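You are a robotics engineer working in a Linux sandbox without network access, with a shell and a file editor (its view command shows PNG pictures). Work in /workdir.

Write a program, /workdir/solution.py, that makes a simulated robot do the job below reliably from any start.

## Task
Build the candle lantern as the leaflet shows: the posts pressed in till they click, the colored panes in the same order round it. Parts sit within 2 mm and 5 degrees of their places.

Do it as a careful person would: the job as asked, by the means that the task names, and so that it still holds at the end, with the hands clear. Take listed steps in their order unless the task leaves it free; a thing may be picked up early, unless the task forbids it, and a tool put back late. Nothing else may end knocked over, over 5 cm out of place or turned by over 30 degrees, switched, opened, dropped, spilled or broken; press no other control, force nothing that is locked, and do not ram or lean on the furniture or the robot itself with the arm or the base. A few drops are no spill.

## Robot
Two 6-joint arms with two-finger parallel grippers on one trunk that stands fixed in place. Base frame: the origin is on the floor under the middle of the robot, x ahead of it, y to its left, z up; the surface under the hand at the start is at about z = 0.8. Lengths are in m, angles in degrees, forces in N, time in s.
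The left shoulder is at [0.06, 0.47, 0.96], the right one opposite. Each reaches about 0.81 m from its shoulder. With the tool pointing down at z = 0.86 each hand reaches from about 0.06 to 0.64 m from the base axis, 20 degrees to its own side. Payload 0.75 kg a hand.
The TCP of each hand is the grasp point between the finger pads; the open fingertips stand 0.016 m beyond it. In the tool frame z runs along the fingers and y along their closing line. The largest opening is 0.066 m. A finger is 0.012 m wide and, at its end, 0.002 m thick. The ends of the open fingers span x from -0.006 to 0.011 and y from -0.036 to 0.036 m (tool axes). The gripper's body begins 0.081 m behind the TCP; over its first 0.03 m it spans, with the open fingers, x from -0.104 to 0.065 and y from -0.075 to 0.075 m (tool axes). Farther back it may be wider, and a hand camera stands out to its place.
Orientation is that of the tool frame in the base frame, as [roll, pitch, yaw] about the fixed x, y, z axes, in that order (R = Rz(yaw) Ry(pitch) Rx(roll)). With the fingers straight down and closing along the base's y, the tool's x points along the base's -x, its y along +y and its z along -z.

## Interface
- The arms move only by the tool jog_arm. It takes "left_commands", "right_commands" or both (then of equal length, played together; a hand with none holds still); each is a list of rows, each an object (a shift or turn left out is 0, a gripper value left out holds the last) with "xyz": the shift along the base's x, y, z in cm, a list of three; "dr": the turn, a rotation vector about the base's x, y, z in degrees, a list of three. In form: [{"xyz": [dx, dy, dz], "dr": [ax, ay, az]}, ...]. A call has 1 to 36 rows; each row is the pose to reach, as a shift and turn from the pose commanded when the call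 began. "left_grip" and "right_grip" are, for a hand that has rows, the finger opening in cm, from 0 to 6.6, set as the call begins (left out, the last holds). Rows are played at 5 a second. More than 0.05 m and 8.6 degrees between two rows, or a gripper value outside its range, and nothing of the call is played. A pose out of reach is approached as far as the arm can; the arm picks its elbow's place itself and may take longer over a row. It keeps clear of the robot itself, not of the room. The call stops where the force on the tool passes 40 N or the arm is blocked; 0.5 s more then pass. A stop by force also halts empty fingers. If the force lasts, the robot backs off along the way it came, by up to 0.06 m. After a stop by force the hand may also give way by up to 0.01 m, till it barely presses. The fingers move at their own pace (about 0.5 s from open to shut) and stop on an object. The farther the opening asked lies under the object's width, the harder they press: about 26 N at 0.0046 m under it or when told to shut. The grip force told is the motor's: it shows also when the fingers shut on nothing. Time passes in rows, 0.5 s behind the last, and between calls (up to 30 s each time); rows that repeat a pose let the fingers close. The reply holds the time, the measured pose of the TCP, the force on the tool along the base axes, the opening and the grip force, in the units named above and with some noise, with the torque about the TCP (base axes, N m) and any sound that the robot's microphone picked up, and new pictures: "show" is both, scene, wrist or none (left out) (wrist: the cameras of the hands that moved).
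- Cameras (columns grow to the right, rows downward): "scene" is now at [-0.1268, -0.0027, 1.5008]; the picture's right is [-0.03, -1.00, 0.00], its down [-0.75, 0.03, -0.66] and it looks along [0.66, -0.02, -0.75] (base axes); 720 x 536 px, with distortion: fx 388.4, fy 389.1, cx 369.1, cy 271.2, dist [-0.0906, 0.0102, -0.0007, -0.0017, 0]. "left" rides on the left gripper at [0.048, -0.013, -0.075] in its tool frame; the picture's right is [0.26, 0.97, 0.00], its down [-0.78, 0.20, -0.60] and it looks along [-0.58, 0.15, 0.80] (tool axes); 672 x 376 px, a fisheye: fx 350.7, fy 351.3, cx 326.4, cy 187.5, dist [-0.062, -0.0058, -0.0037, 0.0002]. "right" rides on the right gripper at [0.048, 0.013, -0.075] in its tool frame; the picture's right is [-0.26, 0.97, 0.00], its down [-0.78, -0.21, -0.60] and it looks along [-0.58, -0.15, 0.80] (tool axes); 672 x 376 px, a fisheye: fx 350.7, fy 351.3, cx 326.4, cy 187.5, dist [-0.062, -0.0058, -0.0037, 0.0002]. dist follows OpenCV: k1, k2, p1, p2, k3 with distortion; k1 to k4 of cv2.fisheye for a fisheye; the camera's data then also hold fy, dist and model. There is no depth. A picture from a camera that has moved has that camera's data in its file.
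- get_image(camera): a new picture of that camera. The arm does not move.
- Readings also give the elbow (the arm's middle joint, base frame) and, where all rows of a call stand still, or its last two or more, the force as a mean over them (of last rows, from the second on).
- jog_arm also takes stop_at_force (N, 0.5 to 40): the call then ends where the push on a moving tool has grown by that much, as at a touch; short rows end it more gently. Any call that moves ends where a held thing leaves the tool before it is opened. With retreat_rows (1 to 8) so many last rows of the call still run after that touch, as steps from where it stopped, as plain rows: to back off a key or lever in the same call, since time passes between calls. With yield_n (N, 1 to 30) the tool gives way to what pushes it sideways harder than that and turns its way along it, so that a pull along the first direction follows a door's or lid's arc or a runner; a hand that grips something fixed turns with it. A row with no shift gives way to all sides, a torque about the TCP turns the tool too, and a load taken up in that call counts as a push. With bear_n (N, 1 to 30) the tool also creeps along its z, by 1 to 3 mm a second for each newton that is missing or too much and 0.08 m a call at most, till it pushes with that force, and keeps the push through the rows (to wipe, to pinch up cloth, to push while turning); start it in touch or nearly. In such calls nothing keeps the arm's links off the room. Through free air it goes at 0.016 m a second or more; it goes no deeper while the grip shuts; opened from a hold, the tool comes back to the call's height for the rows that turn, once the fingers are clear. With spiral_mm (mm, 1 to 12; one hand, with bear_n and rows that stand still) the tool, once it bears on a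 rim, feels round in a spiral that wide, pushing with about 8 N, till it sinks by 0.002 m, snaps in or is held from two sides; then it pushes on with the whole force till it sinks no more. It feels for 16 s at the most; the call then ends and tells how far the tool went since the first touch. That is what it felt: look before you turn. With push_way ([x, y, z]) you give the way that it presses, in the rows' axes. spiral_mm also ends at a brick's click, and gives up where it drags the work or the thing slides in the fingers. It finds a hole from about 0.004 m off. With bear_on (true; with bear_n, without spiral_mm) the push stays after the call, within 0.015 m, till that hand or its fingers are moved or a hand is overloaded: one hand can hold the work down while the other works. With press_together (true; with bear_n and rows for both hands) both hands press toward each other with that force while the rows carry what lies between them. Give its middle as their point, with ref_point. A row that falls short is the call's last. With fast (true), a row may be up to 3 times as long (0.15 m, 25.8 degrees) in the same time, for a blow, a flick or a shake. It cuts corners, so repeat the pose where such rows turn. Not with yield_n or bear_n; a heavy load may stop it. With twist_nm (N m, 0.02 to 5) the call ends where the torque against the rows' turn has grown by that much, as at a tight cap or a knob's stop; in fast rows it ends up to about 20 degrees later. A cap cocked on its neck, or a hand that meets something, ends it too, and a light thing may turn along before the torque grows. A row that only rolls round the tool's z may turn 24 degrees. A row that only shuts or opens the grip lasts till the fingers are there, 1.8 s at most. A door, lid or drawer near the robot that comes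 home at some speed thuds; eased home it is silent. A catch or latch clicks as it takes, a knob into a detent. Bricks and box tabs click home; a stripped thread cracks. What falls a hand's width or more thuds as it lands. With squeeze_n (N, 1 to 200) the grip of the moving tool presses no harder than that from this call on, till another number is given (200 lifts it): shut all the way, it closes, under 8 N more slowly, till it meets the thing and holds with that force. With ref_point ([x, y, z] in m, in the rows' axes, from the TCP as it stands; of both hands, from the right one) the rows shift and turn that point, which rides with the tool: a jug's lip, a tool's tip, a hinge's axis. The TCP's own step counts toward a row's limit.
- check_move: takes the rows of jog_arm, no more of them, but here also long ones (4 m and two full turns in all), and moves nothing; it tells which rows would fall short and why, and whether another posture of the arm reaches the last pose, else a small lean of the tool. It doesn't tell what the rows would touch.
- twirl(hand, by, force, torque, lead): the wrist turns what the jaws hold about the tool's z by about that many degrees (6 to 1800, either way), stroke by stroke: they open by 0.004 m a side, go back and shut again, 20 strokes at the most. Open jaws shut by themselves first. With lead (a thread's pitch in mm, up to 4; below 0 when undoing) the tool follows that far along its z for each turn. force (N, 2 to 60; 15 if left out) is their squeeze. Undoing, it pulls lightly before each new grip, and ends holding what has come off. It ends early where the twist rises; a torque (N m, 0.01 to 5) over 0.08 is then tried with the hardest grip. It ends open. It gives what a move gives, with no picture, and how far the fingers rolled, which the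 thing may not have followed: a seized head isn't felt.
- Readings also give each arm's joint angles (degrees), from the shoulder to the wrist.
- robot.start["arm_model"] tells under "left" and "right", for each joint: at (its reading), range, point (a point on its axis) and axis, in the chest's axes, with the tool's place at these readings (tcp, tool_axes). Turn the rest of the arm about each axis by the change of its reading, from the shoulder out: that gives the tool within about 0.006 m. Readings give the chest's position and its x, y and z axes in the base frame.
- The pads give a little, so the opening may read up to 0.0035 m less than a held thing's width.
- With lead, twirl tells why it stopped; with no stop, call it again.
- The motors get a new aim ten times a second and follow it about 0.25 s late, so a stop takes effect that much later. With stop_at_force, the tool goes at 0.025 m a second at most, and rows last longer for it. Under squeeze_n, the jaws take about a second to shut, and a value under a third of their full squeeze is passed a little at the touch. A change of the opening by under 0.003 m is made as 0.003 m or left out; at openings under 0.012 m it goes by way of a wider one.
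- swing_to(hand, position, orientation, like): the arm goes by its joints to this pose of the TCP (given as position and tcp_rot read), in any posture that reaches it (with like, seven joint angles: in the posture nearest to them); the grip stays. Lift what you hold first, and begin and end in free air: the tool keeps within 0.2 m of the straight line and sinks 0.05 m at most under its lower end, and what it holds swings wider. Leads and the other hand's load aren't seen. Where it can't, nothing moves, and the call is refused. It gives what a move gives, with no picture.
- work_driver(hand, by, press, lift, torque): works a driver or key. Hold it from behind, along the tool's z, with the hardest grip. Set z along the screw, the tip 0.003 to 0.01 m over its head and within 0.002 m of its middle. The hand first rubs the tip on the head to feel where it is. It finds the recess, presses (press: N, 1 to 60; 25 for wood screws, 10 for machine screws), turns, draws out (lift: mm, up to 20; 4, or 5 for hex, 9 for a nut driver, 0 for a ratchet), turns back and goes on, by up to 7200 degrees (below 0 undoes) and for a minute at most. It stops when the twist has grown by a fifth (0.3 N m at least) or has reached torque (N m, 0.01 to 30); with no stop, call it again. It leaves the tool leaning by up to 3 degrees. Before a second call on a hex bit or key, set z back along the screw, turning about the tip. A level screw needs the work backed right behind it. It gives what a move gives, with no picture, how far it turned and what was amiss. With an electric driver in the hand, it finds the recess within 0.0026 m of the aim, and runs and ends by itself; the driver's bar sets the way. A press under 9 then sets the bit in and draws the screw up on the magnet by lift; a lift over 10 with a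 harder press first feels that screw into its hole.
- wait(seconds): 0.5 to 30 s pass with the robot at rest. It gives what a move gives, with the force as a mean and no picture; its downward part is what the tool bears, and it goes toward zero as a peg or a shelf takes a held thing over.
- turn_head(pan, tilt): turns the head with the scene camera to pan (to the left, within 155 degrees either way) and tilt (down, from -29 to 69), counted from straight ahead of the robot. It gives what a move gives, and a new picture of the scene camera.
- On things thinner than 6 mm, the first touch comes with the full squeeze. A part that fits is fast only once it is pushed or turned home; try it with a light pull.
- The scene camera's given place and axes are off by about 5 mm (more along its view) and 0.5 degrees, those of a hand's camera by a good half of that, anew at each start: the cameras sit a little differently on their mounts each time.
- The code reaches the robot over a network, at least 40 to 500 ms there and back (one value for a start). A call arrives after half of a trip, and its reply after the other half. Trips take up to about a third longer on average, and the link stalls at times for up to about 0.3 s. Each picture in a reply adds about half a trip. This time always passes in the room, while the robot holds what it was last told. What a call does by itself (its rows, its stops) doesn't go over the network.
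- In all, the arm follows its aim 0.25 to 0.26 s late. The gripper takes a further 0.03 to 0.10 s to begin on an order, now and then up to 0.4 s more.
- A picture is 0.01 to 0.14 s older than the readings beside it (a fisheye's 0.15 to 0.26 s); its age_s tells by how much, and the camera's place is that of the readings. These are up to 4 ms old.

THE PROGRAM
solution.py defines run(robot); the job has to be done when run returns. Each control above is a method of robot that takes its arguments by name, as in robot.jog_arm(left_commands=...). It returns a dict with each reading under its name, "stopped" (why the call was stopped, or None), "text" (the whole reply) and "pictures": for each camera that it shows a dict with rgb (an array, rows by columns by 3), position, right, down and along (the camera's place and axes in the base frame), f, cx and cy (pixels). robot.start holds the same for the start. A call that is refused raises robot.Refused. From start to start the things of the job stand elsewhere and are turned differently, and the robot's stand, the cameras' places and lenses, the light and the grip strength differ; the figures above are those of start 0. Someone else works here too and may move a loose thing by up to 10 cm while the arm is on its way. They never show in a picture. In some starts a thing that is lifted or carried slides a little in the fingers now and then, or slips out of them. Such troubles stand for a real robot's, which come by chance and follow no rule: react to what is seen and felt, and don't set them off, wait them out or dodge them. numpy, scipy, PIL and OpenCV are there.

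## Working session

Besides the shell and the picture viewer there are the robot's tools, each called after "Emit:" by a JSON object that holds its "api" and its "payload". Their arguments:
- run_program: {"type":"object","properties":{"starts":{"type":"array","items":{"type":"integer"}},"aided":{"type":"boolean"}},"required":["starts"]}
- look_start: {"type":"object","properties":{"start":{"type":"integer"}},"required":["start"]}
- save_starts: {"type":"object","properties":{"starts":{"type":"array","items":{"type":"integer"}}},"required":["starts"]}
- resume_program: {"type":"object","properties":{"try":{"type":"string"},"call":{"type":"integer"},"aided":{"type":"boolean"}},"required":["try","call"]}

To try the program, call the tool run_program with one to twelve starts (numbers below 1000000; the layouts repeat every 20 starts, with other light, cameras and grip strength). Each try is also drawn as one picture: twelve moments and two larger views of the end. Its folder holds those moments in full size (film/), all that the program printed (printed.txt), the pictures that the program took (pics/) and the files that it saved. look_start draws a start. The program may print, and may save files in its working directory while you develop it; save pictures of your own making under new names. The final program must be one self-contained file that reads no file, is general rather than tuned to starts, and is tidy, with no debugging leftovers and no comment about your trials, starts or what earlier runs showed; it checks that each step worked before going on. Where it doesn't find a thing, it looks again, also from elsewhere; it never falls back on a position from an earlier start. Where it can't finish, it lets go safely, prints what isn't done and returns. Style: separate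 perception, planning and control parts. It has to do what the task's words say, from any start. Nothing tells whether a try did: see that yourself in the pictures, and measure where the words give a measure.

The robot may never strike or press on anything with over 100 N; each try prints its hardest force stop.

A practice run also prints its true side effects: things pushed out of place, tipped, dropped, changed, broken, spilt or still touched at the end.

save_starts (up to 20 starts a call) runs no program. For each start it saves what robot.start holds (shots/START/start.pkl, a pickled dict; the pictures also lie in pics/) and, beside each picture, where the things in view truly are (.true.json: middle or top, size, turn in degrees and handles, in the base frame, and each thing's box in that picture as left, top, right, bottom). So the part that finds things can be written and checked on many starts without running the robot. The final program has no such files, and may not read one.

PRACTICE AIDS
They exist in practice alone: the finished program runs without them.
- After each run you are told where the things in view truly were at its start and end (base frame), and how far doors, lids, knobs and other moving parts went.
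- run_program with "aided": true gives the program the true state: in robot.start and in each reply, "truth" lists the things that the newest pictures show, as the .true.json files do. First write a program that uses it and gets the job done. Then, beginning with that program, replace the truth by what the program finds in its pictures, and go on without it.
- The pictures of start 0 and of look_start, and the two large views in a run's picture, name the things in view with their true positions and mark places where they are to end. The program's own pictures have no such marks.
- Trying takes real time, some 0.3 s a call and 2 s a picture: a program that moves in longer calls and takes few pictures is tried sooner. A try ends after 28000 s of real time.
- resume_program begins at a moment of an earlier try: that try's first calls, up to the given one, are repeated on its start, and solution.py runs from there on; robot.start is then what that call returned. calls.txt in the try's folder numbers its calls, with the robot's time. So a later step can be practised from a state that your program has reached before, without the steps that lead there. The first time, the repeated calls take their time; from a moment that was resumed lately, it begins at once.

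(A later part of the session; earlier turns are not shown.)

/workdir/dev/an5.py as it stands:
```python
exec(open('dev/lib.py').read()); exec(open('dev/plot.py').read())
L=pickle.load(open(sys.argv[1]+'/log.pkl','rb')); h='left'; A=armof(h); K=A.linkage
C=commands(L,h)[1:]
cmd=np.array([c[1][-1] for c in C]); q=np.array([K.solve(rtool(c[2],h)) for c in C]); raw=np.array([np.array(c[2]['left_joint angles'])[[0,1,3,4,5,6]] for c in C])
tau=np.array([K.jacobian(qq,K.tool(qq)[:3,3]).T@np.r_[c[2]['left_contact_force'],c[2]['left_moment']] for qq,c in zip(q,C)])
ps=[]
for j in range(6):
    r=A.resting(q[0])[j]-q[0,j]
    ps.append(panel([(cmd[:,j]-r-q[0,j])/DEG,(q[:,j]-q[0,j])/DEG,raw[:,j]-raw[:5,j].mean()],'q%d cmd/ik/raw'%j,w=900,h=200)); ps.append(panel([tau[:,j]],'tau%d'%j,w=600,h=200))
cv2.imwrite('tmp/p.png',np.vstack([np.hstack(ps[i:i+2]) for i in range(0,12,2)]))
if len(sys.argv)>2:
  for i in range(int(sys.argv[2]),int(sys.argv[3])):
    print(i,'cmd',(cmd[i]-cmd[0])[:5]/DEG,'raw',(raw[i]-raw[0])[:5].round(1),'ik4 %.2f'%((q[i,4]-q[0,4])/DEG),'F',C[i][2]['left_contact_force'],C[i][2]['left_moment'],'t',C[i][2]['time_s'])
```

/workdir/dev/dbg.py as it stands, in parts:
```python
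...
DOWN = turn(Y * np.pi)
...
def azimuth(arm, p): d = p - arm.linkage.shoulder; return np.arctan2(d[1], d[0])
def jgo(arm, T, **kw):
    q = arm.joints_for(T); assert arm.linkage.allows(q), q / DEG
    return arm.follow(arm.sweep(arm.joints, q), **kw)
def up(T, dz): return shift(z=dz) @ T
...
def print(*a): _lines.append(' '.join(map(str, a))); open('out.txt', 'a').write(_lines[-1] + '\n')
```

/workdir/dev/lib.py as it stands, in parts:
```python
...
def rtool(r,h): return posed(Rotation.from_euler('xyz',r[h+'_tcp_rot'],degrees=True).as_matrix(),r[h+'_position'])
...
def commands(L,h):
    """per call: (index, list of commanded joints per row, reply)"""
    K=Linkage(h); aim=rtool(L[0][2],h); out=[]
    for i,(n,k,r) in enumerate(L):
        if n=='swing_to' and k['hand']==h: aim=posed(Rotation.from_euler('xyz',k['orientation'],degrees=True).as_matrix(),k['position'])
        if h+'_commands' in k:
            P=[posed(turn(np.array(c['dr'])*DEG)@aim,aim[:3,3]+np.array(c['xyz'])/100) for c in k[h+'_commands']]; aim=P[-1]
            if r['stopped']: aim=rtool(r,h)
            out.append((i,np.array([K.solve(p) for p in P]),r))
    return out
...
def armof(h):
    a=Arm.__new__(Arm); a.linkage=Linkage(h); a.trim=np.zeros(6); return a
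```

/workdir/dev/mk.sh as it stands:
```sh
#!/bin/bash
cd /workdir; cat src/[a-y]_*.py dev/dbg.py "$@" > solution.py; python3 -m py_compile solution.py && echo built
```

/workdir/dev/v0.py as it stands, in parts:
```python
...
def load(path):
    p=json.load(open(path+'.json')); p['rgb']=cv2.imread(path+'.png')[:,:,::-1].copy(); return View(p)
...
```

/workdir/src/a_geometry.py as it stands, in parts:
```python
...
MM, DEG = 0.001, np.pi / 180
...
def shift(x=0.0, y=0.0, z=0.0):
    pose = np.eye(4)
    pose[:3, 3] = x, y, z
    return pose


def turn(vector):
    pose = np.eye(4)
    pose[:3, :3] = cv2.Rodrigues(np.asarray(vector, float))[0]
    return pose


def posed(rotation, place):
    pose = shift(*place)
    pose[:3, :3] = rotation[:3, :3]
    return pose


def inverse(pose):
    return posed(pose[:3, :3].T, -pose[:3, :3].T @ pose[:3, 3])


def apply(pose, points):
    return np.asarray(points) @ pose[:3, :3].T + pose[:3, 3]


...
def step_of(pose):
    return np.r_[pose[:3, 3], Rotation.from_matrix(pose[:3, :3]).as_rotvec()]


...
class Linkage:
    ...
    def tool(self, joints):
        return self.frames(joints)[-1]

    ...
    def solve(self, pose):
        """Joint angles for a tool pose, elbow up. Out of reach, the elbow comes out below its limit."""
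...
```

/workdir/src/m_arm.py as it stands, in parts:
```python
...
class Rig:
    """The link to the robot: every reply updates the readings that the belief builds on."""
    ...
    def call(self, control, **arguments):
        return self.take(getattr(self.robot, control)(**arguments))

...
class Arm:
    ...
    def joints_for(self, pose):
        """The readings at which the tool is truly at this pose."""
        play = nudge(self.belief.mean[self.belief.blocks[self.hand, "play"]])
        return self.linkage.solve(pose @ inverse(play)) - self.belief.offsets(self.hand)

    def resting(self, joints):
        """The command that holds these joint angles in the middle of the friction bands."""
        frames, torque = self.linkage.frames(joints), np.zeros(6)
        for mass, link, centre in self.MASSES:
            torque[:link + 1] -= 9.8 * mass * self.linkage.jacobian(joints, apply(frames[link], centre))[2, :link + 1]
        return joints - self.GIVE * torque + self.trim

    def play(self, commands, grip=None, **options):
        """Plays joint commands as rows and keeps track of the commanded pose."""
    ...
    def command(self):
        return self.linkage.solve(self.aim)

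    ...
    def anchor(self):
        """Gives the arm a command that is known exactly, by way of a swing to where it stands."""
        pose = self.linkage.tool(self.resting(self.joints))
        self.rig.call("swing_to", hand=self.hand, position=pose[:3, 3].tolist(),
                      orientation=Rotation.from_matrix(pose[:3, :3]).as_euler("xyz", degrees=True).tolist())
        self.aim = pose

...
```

Emit:
{"api": "run_program", "payload": {"starts": [4], "aided": true}}

```text
start 4: the program ran to its end; ended at 68 s after 58 calls; force stops 0; side effects: none; picture: runs/014_start4/film.png
truly, at the start (base frame, m): lantern plinth middle [0.345, 0.08, 0.809], turned -114.0 degrees; votive candle middle [0.369, 0.306, 0.832], turned -104.0 degrees; blue pane middle [0.357, -0.27, 0.857], turned -89.0 degrees; pink pane middle [0.457, -0.269, 0.857], turned -89.0 degrees; yellow pane middle [0.307, -0.271, 0.857], turned -89.0 degrees; green pane middle [0.407, -0.269, 0.857], turned -89.0 degrees; lantern top middle [0.323, -0.105, 0.836], turned 135.0 degrees; grooved post middle [0.427, 0.495, 0.87], turned -91.0 degrees; grooved post middle [0.425, 0.425, 0.87], turned -91.0 degrees; grooved post middle [0.424, 0.355, 0.87], turned -91.0 degrees; grooved post middle [0.422, 0.285, 0.87], turned -91.0 degrees; pane board middle [0.381, -0.205, 0.81], turned -89.0 degrees; leaflet middle [0.608, -0.19, 0.933], turned -90.0 degrees; self-inking stamp middle [0.55, 0.22, 0.835], turned -90.0 degrees; open ink pad middle [0.555, 0.11, 0.807], turned -90.0 degrees; post board middle [0.369, 0.391, 0.81], turned -91.0 degrees
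truly, at the end (base frame, m): lantern plinth middle [0.345, 0.08, 0.809], turned -114.0 degrees; votive candle middle [0.369, 0.306, 0.832], turned -104.0 degrees; blue pane middle [0.357, -0.27, 0.857], turned -89.0 degrees; pink pane middle [0.457, -0.269, 0.857], turned -89.0 degrees; yellow pane middle [0.307, -0.271, 0.857], turned -89.0 degrees; green pane middle [0.407, -0.269, 0.857], turned -89.0 degrees; lantern top middle [0.323, -0.105, 0.836], turned 135.0 degrees; grooved post middle [0.427, 0.495, 0.87], turned -91.0 degrees; grooved post middle [0.425, 0.425, 0.87], turned -91.0 degrees; grooved post middle [0.424, 0.355, 0.87], turned -91.0 degrees; grooved post middle [0.422, 0.285, 0.87], turned -91.0 degrees; open ink pad middle [0.555, 0.11, 0.807], turned -90.0 degrees; self-inking stamp middle [0.55, 0.22, 0.835], turned -90.0 degrees; rubber stamp middle [0.55, 0.3, 0.834], turned -90.0 degrees; blunt pencil middle [0.647, 0.12, 0.803], turned 0.0 degrees; pane board middle [0.381, -0.205, 0.81], turned -89.0 degrees
```

```bash
cd /workdir && cat runs/014_start4/out.txt
```

```text
wait t10.0 [-0.  -0.1  0.1] [51.5 29.4 55.2  0.1 95.8 21.4] [-5.1, 6.3, -3.5]
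wait t11.0 [ 0.1 -0.2  0.3] [51.5 29.4 55.2  0.1 95.8 21.4] [-4.7, 6.0, -3.6]
wait t12.1 [ 0.1 -0.3  0.4] [51.5 29.4 55.1  0.1 95.8 21.4] [-4.5, 6.1, -2.9]
wait t13.2 [-0.1 -0.3  0.5] [51.5 29.4 55.1  0.1 95.9 21.4] [-4.6, 5.9, -2.9]
wait t14.2 [ 0.  -0.4  0.6] [51.5 29.4 55.1  0.1 95.9 21.4] [-3.6, 5.4, -2.6]
wait t15.2 [ 0.  -0.5  0.8] [51.5 29.4 55.   0.1 95.9 21.4] [-4.3, 5.1, -3.1]
wait t16.3 [ 0.1 -0.6  0.9] [51.5 29.5 55.   0.1 95.9 21.4] [-3.9, 5.1, -2.3]
wait t17.4 [ 0.1 -0.7  1. ] [51.5 29.5 54.9  0.1 95.9 21.4] [-3.5, 5.0, -3.0]
wait t18.4 [ 0.1 -0.6  1.1] [51.5 29.5 54.9  0.1 95.9 21.4] [-3.2, 5.0, -2.6]
wait t19.5 [ 0.1 -0.7  1.2] [51.5 29.5 54.9  0.1 95.9 21.4] [-3.2, 4.3, -2.0]
wait t20.5 [ 0.2 -0.7  1.3] [51.5 29.5 54.9  0.1 95.9 21.4] [-3.8, 4.4, -1.8]
wait t21.6 [ 0.2 -0.8  1.3] [51.5 29.5 54.8  0.1 95.9 21.4] [-2.9, 4.0, -1.4]
wait t22.6 [ 0.2 -0.9  1.4] [51.5 29.5 54.8  0.1 95.9 21.4] [-3.1, 2.9, -1.5]
wait t23.7 [ 0.3 -0.9  1.5] [51.5 29.5 54.8  0.1 95.9 21.4] [-2.0, 3.4, -1.6]
zero t24.5 [ 0.3 -0.9  1.5] [51.5 29.5 54.8  0.1 95.9 21.4] [-2.2, 2.8, -1.3]
zero t25.2 [ 0.3 -1.   1.5] [51.5 29.5 54.8  0.1 95.9 21.4] [-1.3, 2.5, -1.9]
zero t26.0 [ 0.3 -1.   1.6] [51.5 29.5 54.8  0.1 95.9 21.4] [-2.1, 3.3, -1.3]
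zero t26.8 [ 0.4 -1.   1.6] [51.5 29.5 54.7  0.1 95.9 21.4] [-1.4, 2.7, -1.1]
zero t27.6 [ 0.4 -1.   1.6] [51.5 29.5 54.7  0.1 95.9 21.4] [-1.8, 2.5, -1.2]
zero t28.3 [ 0.6 -1.2  1.9] [51.5 29.5 54.7  0.1 95.9 21.4] [-2.6, 3.3, -1.3]
zero t29.1 [ 0.6 -1.2  1.9] [51.5 29.5 54.7  0.1 95.9 21.4] [-2.3, 3.2, -1.6]
zero t29.9 [ 0.6 -1.2  1.9] [51.5 29.5 54.7  0.1 95.9 21.4] [-3.2, 2.5, -1.4]
zero t30.6 [ 0.6 -1.2  1.9] [51.5 29.5 54.7  0.1 95.9 21.4] [-1.6, 2.2, -1.3]
zero t31.4 [ 0.6 -1.3  1.9] [51.5 29.5 54.7  0.1 95.9 21.4] [-1.7, 1.2, -2.0]
zero t32.2 [ 0.7 -1.3  2. ] [51.5 29.5 54.7  0.1 95.9 21.4] [-1.6, 2.8, -0.9]
zero t33.0 [ 0.7 -1.3  2. ] [51.5 29.5 54.7  0.1 95.9 21.4] [-1.7, 1.1, -0.3]
zero t33.7 [ 0.7 -1.3  2. ] [51.5 29.5 54.7  0.1 95.9 21.4] [-2.8, 2.1, -0.1]
zero t34.5 [ 0.7 -1.3  2. ] [51.5 29.5 54.7  0.1 95.9 21.4] [-1.5, 2.6, -0.8]
zero8 t36.8 [ 0.7 -1.4  2. ] [51.5 29.6 54.6  0.1 95.9 21.4] [-2.0, 1.4, -0.5]
zero8 t38.9 [ 0.7 -1.4  2. ] [51.5 29.6 54.6  0.1 95.9 21.4] [-0.8, 0.9, -0.6]
zero8 t41.1 [ 0.8 -1.4  2. ] [51.5 29.6 54.6  0.1 95.9 21.4] [-2.3, 1.9, -0.7]
zero8 t43.3 [ 0.8 -1.5  2. ] [51.5 29.6 54.6  0.1 95.9 21.4] [-1.5, 1.7, -0.2]
zero8 t45.4 [ 0.8 -1.5  2. ] [51.5 29.6 54.6  0.1 95.9 21.4] [-0.9, 1.8, -0.5]
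zero8 t47.6 [ 0.8 -1.5  2. ] [51.5 29.6 54.6  0.1 95.9 21.4] [-1.1, 1.1, 0.0]
q4 step t48.4 [ 0.8 -1.5  2. ] [51.5 29.6 54.6  0.1 95.9 21.4] [-0.9, 1.2, 0.5]
wait t49.4 [ 0.8 -1.5  2. ] [51.5 29.6 54.6  0.1 95.9 21.4] [-1.4, 0.3, -0.8]
wait t50.5 [ 0.8 -1.5  2. ] [51.5 29.6 54.6  0.1 95.9 21.4] [-0.2, 0.3, 0.4]
wait t51.6 [ 0.8 -1.5  2. ] [51.5 29.6 54.6  0.1 95.9 21.4] [-0.2, 0.9, -0.1]
wait t52.6 [ 0.8 -1.6  2. ] [51.5 29.6 54.6  0.1 96.  21.4] [-0.1, 0.9, -0.1]
q4 step t53.4 [ 0.8 -1.5  2. ] [51.5 29.6 54.6  0.1 95.9 21.4] [2.6, -3.0, 1.3]
wait t54.5 [ 0.8 -1.5  1.9] [51.5 29.6 54.6  0.1 95.9 21.4] [2.2, -2.8, 0.7]
wait t55.5 [ 0.8 -1.5  1.8] [51.5 29.6 54.6  0.1 95.9 21.4] [1.7, -2.5, 1.4]
wait t56.6 [ 0.7 -1.4  1.8] [51.5 29.6 54.6  0.1 95.9 21.4] [1.8, -2.5, 2.0]
wait t57.6 [ 0.7 -1.4  1.7] [51.5 29.6 54.6  0.1 95.9 21.4] [1.1, -3.2, 0.8]
q4 step t58.5 [ 0.7 -1.5  1.7] [51.5 29.6 54.7  0.1 95.9 21.4] [3.0, -4.0, 1.6]
wait t59.5 [ 0.7 -1.4  1.6] [51.5 29.6 54.7  0.1 95.9 21.4] [2.9, -3.9, 2.8]
wait t60.6 [ 0.6 -1.4  1.5] [51.5 29.6 54.7  0.1 95.9 21.4] [2.7, -4.0, 1.9]
wait t61.6 [ 0.6 -1.3  1.4] [51.5 29.6 54.7  0.1 95.9 21.4] [3.2, -3.9, 2.1]
wait t62.7 [ 0.5 -1.3  1.4] [51.5 29.6 54.7  0.1 95.9 21.4] [2.8, -2.3, 2.1]
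q4 step t63.5 [-0.1 -0.3  0.7] [51.5 29.6 54.9  0.1 96.1 21.4] [0.6, -0.4, 0.4]
wait t64.5 [-0.3 -0.1  0.7] [51.5 29.6 54.9  0.1 96.2 21.4] [-0.2, -0.6, 0.0]
wait t65.6 [-0.3 -0.1  0.7] [51.5 29.6 54.9  0.1 96.2 21.4] [0.2, -0.7, -0.1]
wait t66.6 [-0.4 -0.1  0.7] [51.5 29.6 54.9  0.1 96.2 21.4] [0.5, 0.3, 0.8]
wait t67.7 [-0.4 -0.1  0.7] [51.5 29.6 54.9  0.1 96.2 21.4] [-0.6, -0.9, -0.3]
```

```bash
cd /workdir && cat > dev/x4.py <<'E'
def experiment(robot):
    rig = Rig(robot); L, R = rig.arms['left'], rig.arms['right']
    for a in (L, R): a.anchor()
    jgo(R, posed(DOWN, (.3, -.6, 1.08)))
    jgo(L, posed(turn(Z * -30 * DEG) @ DOWN, (.37, .08, 1.02)), grip=0.015)
    base = L.command.copy(); P0 = L.tool
    def swing(q):
        pose = L.linkage.tool(q)
        r = rig.call("swing_to", hand='left', position=pose[:3, 3].tolist(), orientation=Rotation.from_matrix(pose[:3, :3]).as_euler("xyz", degrees=True).tolist(), like=np.insert(q / DEG, 2, 0).tolist())
        L.aim = pose
    for j in (4, 2, 1, 3):
        for k in [*range(1, 11), *range(10, -11, -1), *range(-10, 1)]:
            swing(base + np.eye(6)[j] * k * (.15 if j == 1 else .1) * DEG)
    print(rig.reply['text'])
E
dev/mk.sh dev/x4.py
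python3 - <<'E'
s=open('/workdir/dev/lib.py').read()
s=s.replace("k['position'])\n","k['position']); out.append((i,np.array([K.solve(aim)]),r)) if 'like' in k else 0\n")
open('/workdir/dev/lib.py','w').write(s)
E
```

```text
built
```

Emit:
{"api": "run_program", "payload": {"starts": [4], "aided": true}}

```text
start 4: the program ran to its end; ended at 138 s after 172 calls; force stops 0; side effects: none; picture: runs/015_start4/film.png
truly, at the start (base frame, m): lantern plinth middle [0.345, 0.08, 0.809], turned -114.0 degrees; votive candle middle [0.369, 0.306, 0.832], turned -104.0 degrees; blue pane middle [0.357, -0.27, 0.857], turned -89.0 degrees; pink pane middle [0.457, -0.269, 0.857], turned -89.0 degrees; yellow pane middle [0.307, -0.271, 0.857], turned -89.0 degrees; green pane middle [0.407, -0.269, 0.857], turned -89.0 degrees; lantern top middle [0.323, -0.105, 0.836], turned 135.0 degrees; grooved post middle [0.427, 0.495, 0.87], turned -91.0 degrees; grooved post middle [0.425, 0.425, 0.87], turned -91.0 degrees; grooved post middle [0.424, 0.355, 0.87], turned -91.0 degrees; grooved post middle [0.422, 0.285, 0.87], turned -91.0 degrees; pane board middle [0.381, -0.205, 0.81], turned -89.0 degrees; leaflet middle [0.608, -0.19, 0.933], turned -90.0 degrees; self-inking stamp middle [0.55, 0.22, 0.835], turned -90.0 degrees; open ink pad middle [0.555, 0.11, 0.807], turned -90.0 degrees; post board middle [0.369, 0.391, 0.81], turned -91.0 degrees
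truly, at the end (base frame, m): lantern plinth middle [0.345, 0.08, 0.809], turned -114.0 degrees; votive candle middle [0.369, 0.306, 0.832], turned -104.0 degrees; blue pane middle [0.357, -0.27, 0.857], turned -89.0 degrees; pink pane middle [0.457, -0.269, 0.857], turned -89.0 degrees; yellow pane middle [0.307, -0.271, 0.857], turned -89.0 degrees; green pane middle [0.407, -0.269, 0.857], turned -89.0 degrees; lantern top middle [0.323, -0.105, 0.836], turned 135.0 degrees; grooved post middle [0.427, 0.495, 0.87], turned -91.0 degrees; grooved post middle [0.425, 0.425, 0.87], turned -91.0 degrees; grooved post middle [0.424, 0.355, 0.87], turned -91.0 degrees; grooved post middle [0.422, 0.285, 0.87], turned -91.0 degrees; open ink pad middle [0.555, 0.11, 0.807], turned -90.0 degrees; self-inking stamp middle [0.55, 0.22, 0.835], turned -90.0 degrees; rubber stamp middle [0.55, 0.3, 0.834], turned -90.0 degrees; pane board middle [0.381, -0.205, 0.81], turned -89.0 degrees; blunt pencil middle [0.647, 0.12, 0.803], turned 0.0 degrees
```

```bash
cd /workdir && cat runs/015_start4/out.txt | head -8; python3 dev/an5.py runs/015_start4 0 12
```

```text
time_s: 138.3
left_position: [0.3698, 0.0792, 1.0225]
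left_tcp_rot: [-179.8, 0.4, 150.0]
left_contact_force: [1.1, -2.0, 1.5]
left_moment: [0.1, 0.02, 0.03]
left_width: 0.0154
left_grasp_force: 0.0
left_joint angles: [51.5, 29.2, 0.0, 55.1, 0.1, 95.3, 21.5]
0 cmd [0. 0. 0. 0. 0.] raw [0. 0. 0. 0. 0.] ik4 0.00 F [-4.2, 4.5, -2.0] [0.01, -0.03, 0.08] t 9.7
1 cmd [-0.  -0.   0.   0.   0.1] raw [ 0.   0.   0.   0.  -0.2] ik4 -0.06 F [2.8, -2.6, 1.5] [0.09, 0.0, 0.07] t 10.5
2 cmd [0.  0.  0.  0.  0.2] raw [ 0.   0.   0.   0.  -0.2] ik4 -0.26 F [2.7, -3.9, 3.1] [0.09, 0.03, 0.0] t 11.2
3 cmd [ 0.  -0.   0.   0.   0.3] raw [0.  0.  0.  0.  0.1] ik4 0.17 F [-1.0, 1.0, 0.3] [-0.07, -0.04, -0.05] t 12.0
4 cmd [ 0.   0.  -0.  -0.   0.4] raw [0.  0.  0.  0.  0.1] ik4 0.16 F [-1.2, 0.2, -0.8] [-0.08, -0.06, 0.01] t 12.8
5 cmd [ 0.  -0.   0.   0.   0.5] raw [0.  0.  0.  0.  0.1] ik4 0.16 F [3.0, -2.9, 1.1] [0.01, 0.0, -0.02] t 13.6
6 cmd [ 0.   0.  -0.  -0.   0.6] raw [0.  0.  0.  0.  0.4] ik4 0.42 F [-1.1, 2.7, -0.8] [-0.08, -0.03, -0.05] t 14.3
7 cmd [ 0.   0.   0.  -0.   0.7] raw [0.  0.  0.  0.  0.4] ik4 0.43 F [-0.8, 1.5, -0.6] [-0.05, -0.03, -0.02] t 15.1
8 cmd [ 0.   0.   0.  -0.   0.8] raw [0.  0.  0.  0.  0.4] ik4 0.41 F [3.1, -3.4, 1.4] [0.02, 0.02, 0.03] t 15.8
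9 cmd [ 0.  -0.   0.  -0.   0.9] raw [0.  0.  0.  0.  0.8] ik4 0.80 F [-2.1, 3.6, -1.9] [-0.06, -0.01, -0.02] t 16.6
10 cmd [ 0.  -0.   0.  -0.   0.9] raw [0.  0.  0.  0.  0.8] ik4 0.88 F [-1.3, 2.3, -1.9] [-0.07, -0.02, -0.02] t 17.4
11 cmd [ 0.   0.   0.  -0.   0.8] raw [0.  0.  0.  0.  0.8] ik4 0.88 F [-1.7, 2.3, -1.2] [-0.06, -0.02, -0.03] t 18.2
```

View /workdir/tmp/p.png

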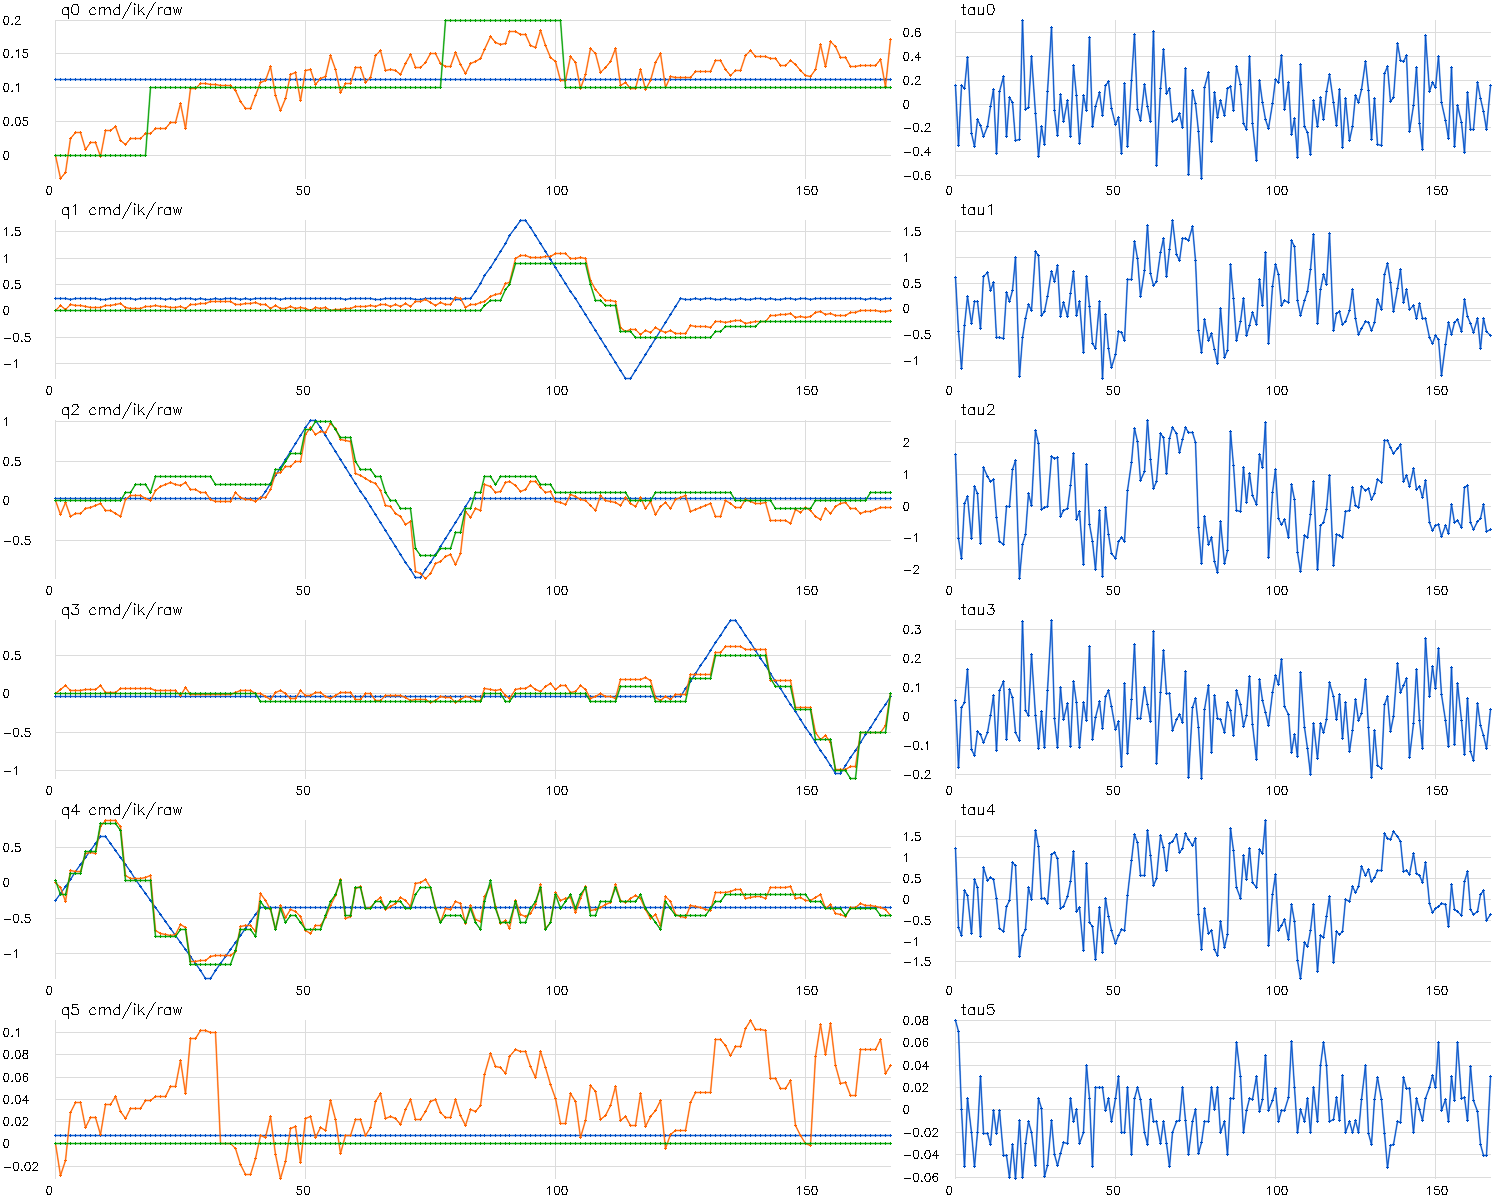

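```bash
cd /workdir && cat > dev/x5.py <<'E'
def experiment(robot):
    rig = Rig(robot); L, R = rig.arms['left'], rig.arms['right']
    for a in (L, R): a.anchor()
    jgo(R, posed(DOWN, (.3, -.6, 1.08)))
    rnd = np.random.default_rng(1)
    for P in ((.45, .47, .97),(.55, .6, .97)):
      T0 = posed(turn(Z * 10 * DEG) @ DOWN, P)
      jgo(L, T0, grip=0.015)
      az = azimuth(L, T0[:3, 3]); A = turn(Z * az)[:3, :3]
      for var in ('vert3', 'vert6', 'all3', 'all6'):
        res = []; res2 = []; t0 = rig.reply['time_s']
        for i in range(9):
            T = shift(*rnd.normal(0, .7 * MM, 3)) @ T0
            q = L.joints_for(T); dn = L.joints_for(up(T, -.001)) - q; n = int(var[-1])
            if var.startswith('vert'):
                s = np.sign(dn) * (np.abs(dn) > .02 * DEG)
                back = L.resting(q - 10 * dn) - s * L.BAND
                go = [L.resting(q - 10 * dn * (1 - k / n)) + s * L.BAND for k in range(1, n + 1)]
            else:
                s = np.sign(dn); s[[0, 3, 5]] = 1
                far = s * np.maximum(np.abs(10 * dn), np.array([.35, .4, 1, .6, 1, .6]) * DEG)
                back = L.resting(q - far) - s * L.BAND
                go = [L.resting(q - far * (1 - k / n)) + s * L.BAND for k in range(1, n + 1)]
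            L.play([back, back] + go)
            f = lambda T: apply(T, (0, 0, .055))
            res.append(np.r_[A.T @ (f(L.tool) - f(T)) / MM, A.T @ step_of(L.tool @ inverse(T))[3:] / DEG])
            L.play([go[-1] + k * dn for k in (2, 4)])
            res2.append(np.r_[A.T @ (f(L.tool) - f(up(T, -.004))) / MM])
        res, res2 = np.array(res), np.array(res2)
        print(P, var, 'dn', dn / DEG, 'time %.1f' % ((rig.reply['time_s'] - t0) / 9)); print('  mean', res.mean(0), 'sd', res.std(0, ddof=1), '| on: mean', res2.mean(0), 'sd', res2.std(0, ddof=1), 'diff sd', (res2 - res[:, :3]).std(0, ddof=1))
E
dev/mk.sh dev/x5.py
```

```text
built
```

Emit:
{"api": "run_program", "payload": {"starts": [0], "aided": true}}

```text
start 0: the program ran to its end; ended at 227 s after 149 calls; force stops 0; side effects: none; picture: runs/016_start0/film.png
truly, at the start (base frame, m): lantern plinth middle [0.378, 0.016, 0.809], turned 165.0 degrees; votive candle middle [0.39, 0.34, 0.832], turned 149.0 degrees; blue pane middle [0.342, -0.324, 0.857], turned -91.0 degrees; pink pane middle [0.442, -0.325, 0.857], turned -91.0 degrees; yellow pane middle [0.292, -0.323, 0.857], turned -91.0 degrees; green pane middle [0.392, -0.325, 0.857], turned -91.0 degrees; lantern top middle [0.332, -0.189, 0.836], turned -172.0 degrees; grooved post middle [0.44, 0.415, 0.87], turned -92.0 degrees; grooved post middle [0.438, 0.345, 0.87], turned -92.0 degrees; grooved post middle [0.436, 0.275, 0.87], turned -92.0 degrees; grooved post middle [0.434, 0.205, 0.87], turned -92.0 degrees; post board middle [0.382, 0.311, 0.81], turned -92.0 degrees; self-inking stamp middle [0.55, 0.17, 0.835], turned -90.0 degrees; pane board middle [0.368, -0.259, 0.81], turned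 -91.0 degrees; open ink pad middle [0.555, 0.06, 0.807], turned -90.0 degrees; rubber stamp middle [0.55, 0.25, 0.834], turned -90.0 degrees
truly, at the end (base frame, m): lantern plinth middle [0.378, 0.016, 0.809], turned 165.0 degrees; votive candle middle [0.39, 0.34, 0.832], turned 149.0 degrees; blue pane middle [0.342, -0.324, 0.857], turned -91.0 degrees; pink pane middle [0.442, -0.325, 0.857], turned -91.0 degrees; yellow pane middle [0.292, -0.323, 0.857], turned -91.0 degrees; green pane middle [0.392, -0.325, 0.857], turned -91.0 degrees; lantern top middle [0.332, -0.189, 0.836], turned -172.0 degrees; grooved post middle [0.44, 0.415, 0.87], turned -92.0 degrees; grooved post middle [0.438, 0.345, 0.87], turned -92.0 degrees; grooved post middle [0.436, 0.275, 0.87], turned -92.0 degrees; grooved post middle [0.434, 0.205, 0.87], turned -92.0 degrees; gift tag middle [0.58, 0.565, 0.8], turned -84.0 degrees; card blank middle [0.57, 0.705, 0.8], turned -94.0 degrees; gift tag middle [0.57, 0.485, 0.8], turned -95.0 degrees; satin cord middle [0.686, 0.7, 0.802]; paper creaser middle [0.574, 0.415, 0.803], turned -86.0 degrees
```

```bash
cd /workdir && cat runs/016_start0/out.txt
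```

```text
(0.45, 0.47, 0.97) vert3 dn [ 0.    0.05  0.13 -0.   -0.18 -0.  ] time 2.7
  mean [ 0.12  0.61 -1.22  0.27  0.14 -0.  ] sd [0.43 0.63 0.53 0.02 0.11 0.  ] | on: mean [ 0.15  0.67 -1.08] sd [0.61 0.6  0.3 ] diff sd [0.45 0.14 0.49]
(0.45, 0.47, 0.97) vert6 dn [ 0.    0.05  0.13 -0.   -0.18  0.  ] time 3.3
  mean [-0.33  0.58 -1.3   0.28  0.14 -0.  ] sd [0.44 0.7  0.39 0.01 0.08 0.  ] | on: mean [ 0.05  0.54 -1.05] sd [0.58 0.72 0.51] diff sd [0.36 0.18 0.46]
(0.45, 0.47, 0.97) all3 dn [ 0.    0.05  0.13 -0.   -0.18 -0.  ] time 2.7
  mean [ 0.07  0.26 -1.28  0.05  0.17  0.04] sd [0.19 0.58 0.49 0.1  0.07 0.07] | on: mean [ 0.25 -0.06 -0.97] sd [0.48 0.55 0.47] diff sd [0.41 0.19 0.5 ]
(0.45, 0.47, 0.97) all6 dn [ 0.    0.05  0.13 -0.   -0.18  0.  ] time 3.3
  mean [ 0.02 -0.01 -1.43 -0.04  0.24  0.07] sd [0.36 0.83 0.44 0.13 0.09 0.16] | on: mean [ 0.38 -0.19 -1.42] sd [0.5  0.8  0.49] diff sd [0.18 0.19 0.47]
(0.55, 0.6, 0.97) vert3 dn [ 0.    0.01  0.17  0.   -0.18 -0.  ] time 2.7
  mean [ 0.63  0.81  2.62 -0.01 -0.29  0.04] sd [0.29 1.3  2.22 0.03 0.14 0.05] | on: mean [0.72 0.81 2.96] sd [0.51 1.14 2.27] diff sd [0.45 0.29 1.04]
(0.55, 0.6, 0.97) vert6 dn [ 0.    0.01  0.17  0.   -0.18 -0.  ] time 3.3
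  mean [ 0.59  0.31  0.73  0.09 -0.22  0.  ] sd [0.37 0.51 1.81 0.03 0.15 0.  ] | on: mean [0.61 0.41 1.31] sd [0.56 0.47 1.78] diff sd [0.48 0.14 0.72]
(0.55, 0.6, 0.97) all3 dn [ 0.    0.01  0.17  0.   -0.18  0.  ] time 2.7
  mean [ 0.44  0.12 -1.21  0.02  0.05  0.  ] sd [0.62 0.37 1.07 0.12 0.11 0.18] | on: mean [ 0.61 -0.21 -0.63] sd [0.6  0.13 0.6 ] diff sd [0.4  0.38 0.84]
(0.55, 0.6, 0.97) all6 dn [ 0.    0.01  0.17  0.   -0.18  0.  ] time 3.3
  mean [ 0.48  0.03 -1.15  0.06  0.05  0.08] sd [0.56 0.92 0.95 0.18 0.18 0.12] | on: mean [ 0.47 -0.47 -0.76] sd [0.34 0.73 0.83] diff sd [0.54 0.58 0.68]
```

```bash
cd /workdir && cat > dev/an6.py <<'E'
exec(open('dev/lib.py').read())
L=pickle.load(open(sys.argv[1]+'/log.pkl','rb')); h='left'; A=armof(h); K=A.linkage
C=commands(L,h)[1:]
cmd=np.array([c[1][-1] for c in C]); q=np.array([K.solve(rtool(c[2],h)) for c in C])
a,b=int(sys.argv[2]),int(sys.argv[3])
Rz=turn(Z*-q[0,0])[:3,:3]
for i in range(a,b):
    r=C[i][2]; T=rtool(r,h)
    print(i,'cmd',(cmd[i]-cmd[a])[[0,3]]/DEG,'q',(q[i]-q[a])/DEG,'tcp',(Rz.T@(T-rtool(C[a][2],h))[:3,3]/MM).round(1),'F',(Rz.T@r['left_contact_force']).round(1),'M',(Rz.T@r['left_moment']).round(2))
E
python3 dev/an6.py runs/013_start4 174 202;python3 dev/an6.py runs/013_start4 231 268
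```

```text
174 cmd [0. 0.] q [0. 0. 0. 0. 0. 0.] tcp [0. 0. 0.] F [-4.3  0.7 -0.5] M [ 0.01  0.07 -0.02]
175 cmd [ 0.1 -0. ] q [ 0.01  0.02 -0.03 -0.    0.01  0.01] tcp [ 0.1 -0.1  0. ] F [-4.8 -0.3 -1.6] M [-0.01  0.06 -0.04]
176 cmd [0.2 0. ] q [-0.01  0.01  0.02  0.   -0.03 -0.01] tcp [ 0.1  0.1 -0.2] F [-1.1  0.7  0. ] M [-0.04  0.08 -0.06]
177 cmd [0.3 0. ] q [-0.    0.03 -0.02  0.   -0.02 -0.  ] tcp [ 0.1  0.  -0.2] F [-4.   0.8  0. ] M [-0.02 -0.02  0.02]
178 cmd [0.4 0. ] q [ 0.14  0.11 -0.14  0.    0.03 -0.06] tcp [ 0.4 -1.2 -0.2] F [-0.4  0.7  0.2] M [-0.04  0.03  0.  ]
179 cmd [ 0.5 -0. ] q [ 0.25  0.14 -0.2   0.    0.06 -0.05] tcp [ 0.5 -2.2 -0.2] F [-0.6  0.5  0.3] M [ 0.    0.02 -0.04]
180 cmd [0.6 0. ] q [ 0.38  0.04 -0.01  0.   -0.03 -0.02] tcp [ 0.2 -3.3 -0.3] F [-1.1  0.9  1.1] M [-0.03  0.04 -0.05]
181 cmd [ 0.7 -0. ] q [ 0.45  0.06 -0.02 -0.09  0.    0.04] tcp [ 0.1 -3.5 -0.4] F [0.2 1.2 1.6] M [-0.02  0.02 -0.03]
182 cmd [0.8 0. ] q [ 0.57  0.07 -0.03 -0.09 -0.01 -0.04] tcp [ 0.2 -4.6 -0.5] F [-0.7  0.8  1. ] M [-0.05  0.04  0.  ]
183 cmd [ 0.9 -0. ] q [ 0.69  0.09 -0.05 -0.09  0.   -0.02] tcp [ 0.2 -5.7 -0.5] F [-0.6  0.1  0.1] M [-0.04  0.01  0.01]
184 cmd [1. 0.] q [ 0.75  0.1  -0.03 -0.06  0.06 -0.05] tcp [-0.1 -6.3 -0.7] F [-2.9  1.2 -1.5] M [ 0.01 -0.05 -0.06]
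185 cmd [ 1.1 -0. ] q [ 0.84  0.07 -0.01 -0.06  0.06 -0.06] tcp [-0.2 -7.1 -0.6] F [-3.1  1.1 -0.6] M [-0.01 -0.04 -0.06]
186 cmd [ 1.2 -0. ] q [ 0.96  0.01  0.1  -0.06  0.02 -0.05] tcp [-0.4 -8.1 -0.6] F [-3.7  0.7 -0.6] M [-0.03 -0.09  0.01]
187 cmd [ 1.3 -0. ] q [ 1.07  0.1  -0.05 -0.02  0.18 -0.03] tcp [-0.5 -9.2 -0.6] F [-1.8  0.7 -0.5] M [-0.01 -0.01 -0.04]
188 cmd [ 1.3 -0. ] q [ 1.1   0.11 -0.07 -0.02  0.18  0.  ] tcp [-0.4 -9.5 -0.6] F [-4.5  0.4 -1.1] M [-0.02 -0.1  -0.04]
189 cmd [ 1.2 -0. ] q [ 1.12  0.06  0.02 -0.02  0.15  0.01] tcp [-0.6 -9.6 -0.6] F [-6.1  0.2 -2.2] M [-0.01 -0.09  0.04]
190 cmd [ 1.1 -0. ] q [ 1.12  0.08  0.01 -0.02  0.14  0.02] tcp [-0.6 -9.7 -0.7] F [-0.8 -0.2  0.8] M [0.01 0.03 0.02]
191 cmd [ 1. -0.] q [ 1.11  0.17 -0.13 -0.06  0.09  0.01] tcp [ 0.1 -9.4 -0.8] F [ 1.5 -0.5  0.7] M [0.06 0.06 0.04]
192 cmd [ 0.9 -0. ] q [ 1.09  0.18 -0.12  0.   -0.05 -0.01] tcp [ 0.6 -9.5 -0.9] F [-1.1  0.1 -0.3] M [-0.02 -0.04  0.01]
193 cmd [0.8 0. ] q [ 1.09  0.14 -0.04  0.   -0.1  -0.01] tcp [ 0.5 -9.5 -1. ] F [-3.1  0.2 -0.6] M [-0.04 -0.06  0.03]
194 cmd [0.7 0. ] q [ 1.11  0.24 -0.21 -0.06  0.1   0.  ] tcp [ 0.4 -9.4 -1. ] F [ 1.3 -1.2  1.5] M [-0.03  0.07  0.05]
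195 cmd [0.6 0. ] q [ 0.99  0.2  -0.12 -0.06  0.05 -0.01] tcp [ 0.3 -8.4 -1.1] F [-0.7  0.1  0. ] M [-0.02 -0.06 -0.03]
196 cmd [ 0.5 -0. ] q [ 0.86  0.16 -0.01 -0.06 -0.02 -0.04] tcp [ 0.2 -7.3 -1.3] F [-0.8  0.8 -0.4] M [-0.03 -0.03 -0.01]
197 cmd [0.4 0. ] q [ 0.77  0.19 -0.06 -0.06  0.   -0.03] tcp [ 0.3 -6.5 -1.3] F [-1.6 -1.3  0.4] M [-0.04 -0.05  0.  ]
198 cmd [0.3 0. ] q [ 0.76  0.18 -0.03 -0.06 -0.02 -0.05] tcp [ 0.3 -6.4 -1.4] F [-1.1 -0.   0.8] M [-0.02 -0.05  0.02]
199 cmd [0.2 0. ] q [ 0.62  0.18 -0.03 -0.06 -0.02  0.02] tcp [ 0.3 -5.2 -1.4] F [-0.2 -0.3 -0.1] M [0.01 0.01 0.04]
200 cmd [ 0.1 -0. ] q [ 0.52  0.2  -0.04 -0.02  0.07  0.01] tcp [ 0.1 -4.4 -1.5] F [-2.2  0.4 -0.1] M [-0.01 -0.07 -0.01]
201 cmd [ 0. -0.] q [ 0.48  0.29 -0.23 -0.08  0.29 -0.02] tcp [-0.1 -3.9 -1.3] F [-6.8 -0.3 -1.8] M [-0.04 -0.07  0.04]
231 cmd [0. 0.] q [0. 0. 0. 0. 0. 0.] tcp [0. 0. 0.] F [-3.3  0.5 -0.1] M [0.02 0.09 0.03]
232 cmd [0.  0.1] q [ 0.06  0.11 -0.23 -0.04  0.03  0.06] tcp [ 0.7 -0.4  0.3] F [3.2 0.4 1.9] M [-0.    0.09 -0.02]
233 cmd [-0.   0.2] q [ 0.08  0.11 -0.24 -0.04  0.04 -0.02] tcp [ 0.7 -0.6  0.3] F [ 0.3  0.5 -0.1] M [0.05 0.03 0.02]
234 cmd [0.  0.3] q [ 0.1   0.11 -0.22 -0.04  0.02 -0.01] tcp [ 0.7 -0.7  0.2] F [0.7 0.2 1.1] M [0.08 0.01 0.04]
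235 cmd [0.  0.4] q [ 0.14  0.1  -0.16 -0.04 -0.03  0.03] tcp [ 0.7 -1.1  0. ] F [-0.1  0.2 -0.2] M [0.03 0.08 0.02]
236 cmd [-0.   0.5] q [ 0.2   0.07 -0.1  -0.04 -0.06 -0.  ] tcp [ 0.6 -1.6 -0.1] F [ 0.1  0.9 -0.1] M [ 0.02  0.02 -0.01]
237 cmd [-0.   0.6] q [ 0.2   0.13 -0.2   0.5  -0.03 -0.05] tcp [ 0.8 -3.5 -0.1] F [0.3 0.8 1. ] M [0.06 0.09 0.07]
238 cmd [0.  0.7] q [ 0.2   0.15 -0.21  0.5  -0.03 -0.05] tcp [ 0.9 -3.5 -0.2] F [1.  1.5 0.8] M [0.06 0.07 0.08]
239 cmd [-0.   0.8] q [ 0.22  0.12 -0.16  0.47 -0.14 -0.03] tcp [ 1.1 -3.6 -0.2] F [5.2 0.3 2. ] M [0.03 0.1  0.05]
240 cmd [0.  0.9] q [ 0.22  0.12 -0.13  0.47 -0.17 -0.03] tcp [ 1.1 -3.6 -0.3] F [4.3 0.1 2.8] M [0.05 0.1  0.04]
241 cmd [0. 1.] q [ 0.23  0.14 -0.15  0.47 -0.17 -0.02] tcp [ 1.2 -3.6 -0.4] F [6.6 0.5 3.2] M [ 0.06  0.07 -0.01]
242 cmd [-0.   1.1] q [ 0.23  0.06  0.12  1.01 -0.36  0.03] tcp [ 1.  -5.5 -1.1] F [ 3.2 -0.5  2.2] M [0.06 0.   0.06]
243 cmd [0.  1.2] q [ 0.23  0.06  0.12  1.01 -0.36  0.03] tcp [ 1.  -5.5 -1.1] F [ 0.2 -0.   0.8] M [ 0.05 -0.04  0.05]
244 cmd [0.  1.3] q [ 0.24  0.04  0.17  1.01 -0.39 -0.07] tcp [ 0.9 -5.6 -1.2] F [1.3 0.2 0.6] M [ 0.   -0.01  0.03]
245 cmd [0.  1.4] q [ 0.25  0.03  0.2   1.01 -0.4  -0.06] tcp [ 0.9 -5.7 -1.2] F [1.7 0.5 0.2] M [ 0.01 -0.02  0.05]
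246 cmd [0.  1.4] q [ 0.26  0.05  0.16  1.01 -0.39 -0.05] tcp [ 0.9 -5.7 -1.2] F [ 1.1  0.6 -0.6] M [ 0.03 -0.03  0.05]
247 cmd [0.  1.3] q [ 0.27  0.03  0.21  1.01 -0.42 -0.04] tcp [ 0.9 -5.8 -1.3] F [1.2 0.3 0.7] M [ 0.05 -0.03  0.04]
248 cmd [0.  1.2] q [ 0.27  0.03  0.21  1.01 -0.42 -0.04] tcp [ 0.9 -5.8 -1.3] F [1.6 0.5 0.3] M [ 0.08 -0.03  0.06]
249 cmd [-0.   1.1] q [ 0.27  0.01  0.24  1.01 -0.43 -0.03] tcp [ 0.8 -5.9 -1.3] F [ 4.  -0.9  0.4] M [ 0.04 -0.07  0.05]
250 cmd [0. 1.] q [ 0.27  0.01  0.24  1.01 -0.43 -0.03] tcp [ 0.8 -5.9 -1.3] F [ 2.9 -0.2  0.8] M [ 0.11 -0.09  0.06]
251 cmd [0.  0.9] q [ 0.26  0.06  0.18  1.05 -0.32 -0.14] tcp [ 0.7 -5.9 -1.4] F [ 1.5 -0.9  0. ] M [ 0.03 -0.09  0.1 ]
252 cmd [-0.   0.8] q [ 0.27  0.1   0.12  0.61 -0.04 -0.07] tcp [-0.1 -4.5 -1.5] F [-1.7  0.7 -2.1] M [-0.06 -0.06 -0.04]
253 cmd [0.  0.7] q [ 0.29  0.02  0.25  0.58 -0.17 -0.06] tcp [-0.1 -4.5 -1.4] F [-2.   0.5 -1. ] M [-0.03 -0.07 -0.04]
254 cmd [-0.   0.6] q [ 0.29  0.02  0.25  0.58 -0.17 -0.06] tcp [-0.1 -4.5 -1.4] F [-1.8  0.3 -0.8] M [-0.06 -0.07 -0.03]
255 cmd [-0.   0.5] q [ 0.29  0.04  0.21  0.58 -0.15 -0.05] tcp [-0.1 -4.6 -1.4] F [-3.1 -1.3 -0.8] M [-0.06 -0.04 -0.06]
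256 cmd [0.  0.4] q [ 0.29  0.04  0.19  0.58 -0.13 -0.05] tcp [-0.1 -4.6 -1.3] F [-0.7  0.3 -0.5] M [-0.07 -0.09 -0.01]
257 cmd [0.  0.3] q [ 0.28  0.06  0.14  0.37 -0.34 -0.08] tcp [ 0.8 -3.7 -1.2] F [3.4 1.  0.9] M [-0.03  0.06 -0.02]
258 cmd [-0.   0.2] q [ 0.27  0.03  0.19  0.37 -0.38 -0.09] tcp [ 0.8 -3.7 -1.3] F [ 3.6 -0.   1.9] M [-0.05  0.09 -0.04]
259 cmd [0.  0.1] q [ 0.27  0.03  0.19  0.37 -0.38 -0.09] tcp [ 0.8 -3.7 -1.3] F [ 4.1 -0.2  1.9] M [-0.04  0.08 -0.02]
260 cmd [ 0. -0.] q [ 0.27  0.07  0.17  0.   -0.24 -0.13] tcp [ 0.4 -2.4 -1.5] F [-1.2  0.9 -0.3] M [-0.06 -0.06 -0.02]
261 cmd [-0.  -0.1] q [ 0.27  0.07  0.17  0.   -0.24 -0.13] tcp [ 0.4 -2.4 -1.5] F [-1.6  0.4 -0.6] M [-0.04 -0.05 -0.05]
262 cmd [ 0.  -0.2] q [ 0.29  0.07  0.16  0.   -0.24 -0.11] tcp [ 0.4 -2.5 -1.5] F [-1.7 -0.  -0.8] M [-0.09 -0.05 -0.02]
263 cmd [-0.  -0.3] q [ 0.32  0.05  0.18 -0.09 -0.2  -0.09] tcp [ 0.2 -2.5 -1.4] F [-3.7  0.7 -1.3] M [-0.03 -0.08  0.  ]
264 cmd [ 0.  -0.4] q [ 0.34 -0.02  0.3  -0.15 -0.11 -0.08] tcp [-0.5 -2.4 -1.4] F [-2.4  0.2 -1.1] M [-0.08 -0.   -0.06]
265 cmd [ 0.  -0.5] q [ 0.31 -0.    0.27 -0.19 -0.2  -0.1 ] tcp [-0.1 -2.1 -1.4] F [-0.3 -0.5 -1.3] M [-0.1   0.05 -0.03]
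266 cmd [-0.  -0.6] q [ 0.27  0.05  0.12 -0.19 -0.1  -0.15] tcp [ 0.  -1.7 -1.1] F [-1.3  0.5  0. ] M [-0.03  0.01  0.01]
267 cmd [-0.  -0.7] q [ 0.31  0.05  0.1  -0.65  0.1  -0.05] tcp [-0.6 -0.4 -1. ] F [-5.7  0.4 -1.5] M [-0.05  0.04 -0.04]
```

```bash
cd /workdir && cat > dev/an7.py <<'E'
exec(open('dev/lib.py').read())
for run in ('runs/013_start4','runs/015_start4'):
    L=pickle.load(open(run+'/log.pkl','rb')); h='left'; A=armof(h); K=A.linkage
    C=commands(L,h)[1:]
    cmd=np.array([c[1][-1] for c in C]); q=np.array([K.solve(rtool(c[2],h)) for c in C]); P=np.array([K.tool(c)[:3,3] for c in cmd])
    e4=(q-cmd)[:,4]/DEG; Fr=np.array([(turn(Z*q[0,0])[:3,:3]@c[2]['left_contact_force'])[0] for c in C])
    print(run,'corr e4,Fr',np.corrcoef(e4,Fr)[0,1], 'autocorr', [round(np.corrcoef(e4[k:],e4[:-k])[0,1],2) for k in (1,2,3,4,5)])
    best=[]
    for ax in range(3):
        for g in np.arange(0.3,3,0.005):
            ph=2*np.pi*P[:,ax]/(g*MM); M=np.c_[np.cos(ph),np.sin(ph),np.ones(len(ph))]
            best.append((1-np.linalg.lstsq(M,e4,rcond=None)[1][0]/len(e4)/e4.var(),ax,round(g,3)))
    print(sorted(best)[::-1][:5])
    # same command seen twice (up and down ramp): same error?
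    pairs=[(i,j) for i in range(len(cmd)) for j in range(i+2,len(cmd)) if np.abs(cmd[i]-cmd[j]).max()<.02*DEG and abs(cmd[i,4]-cmd[-1,4])<.02*DEG and np.abs(cmd[i]-cmd[-1]).max()>.05*DEG]
    print(len(pairs),np.corrcoef([e4[i] for i,j in pairs],[e4[j] for i,j in pairs])[0,1])
E
python3 dev/an7.py
```

```text
runs/013_start4 corr e4,Fr -0.5145153549058163 autocorr [np.float64(0.51), np.float64(0.19), np.float64(0.09), np.float64(0.14), np.float64(0.22)]
[(np.float64(0.05125191667574969), 2, np.float64(0.89)), (np.float64(0.05102835528949756), 2, np.float64(0.885)), (np.float64(0.04759267754314067), 2, np.float64(0.895)), (np.float64(0.046086503734996453), 2, np.float64(0.88)), (np.float64(0.04205865142887255), 2, np.float64(0.9))]
104 0.08464020343219844
runs/015_start4 corr e4,Fr -0.5833143421434352 autocorr [np.float64(0.47), np.float64(0.13), np.float64(0.09), np.float64(0.09), np.float64(0.11)]
[(np.float64(0.07531169732674226), 2, np.float64(2.69)), (np.float64(0.07530116871502313), 2, np.float64(2.685)), (np.float64(0.07528516024930354), 2, np.float64(2.695)), (np.float64(0.07523657371166725), 2, np.float64(2.68)), (np.float64(0.07523561147726576), 2, np.float64(2.7))]
54 0.14941653867624646
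```

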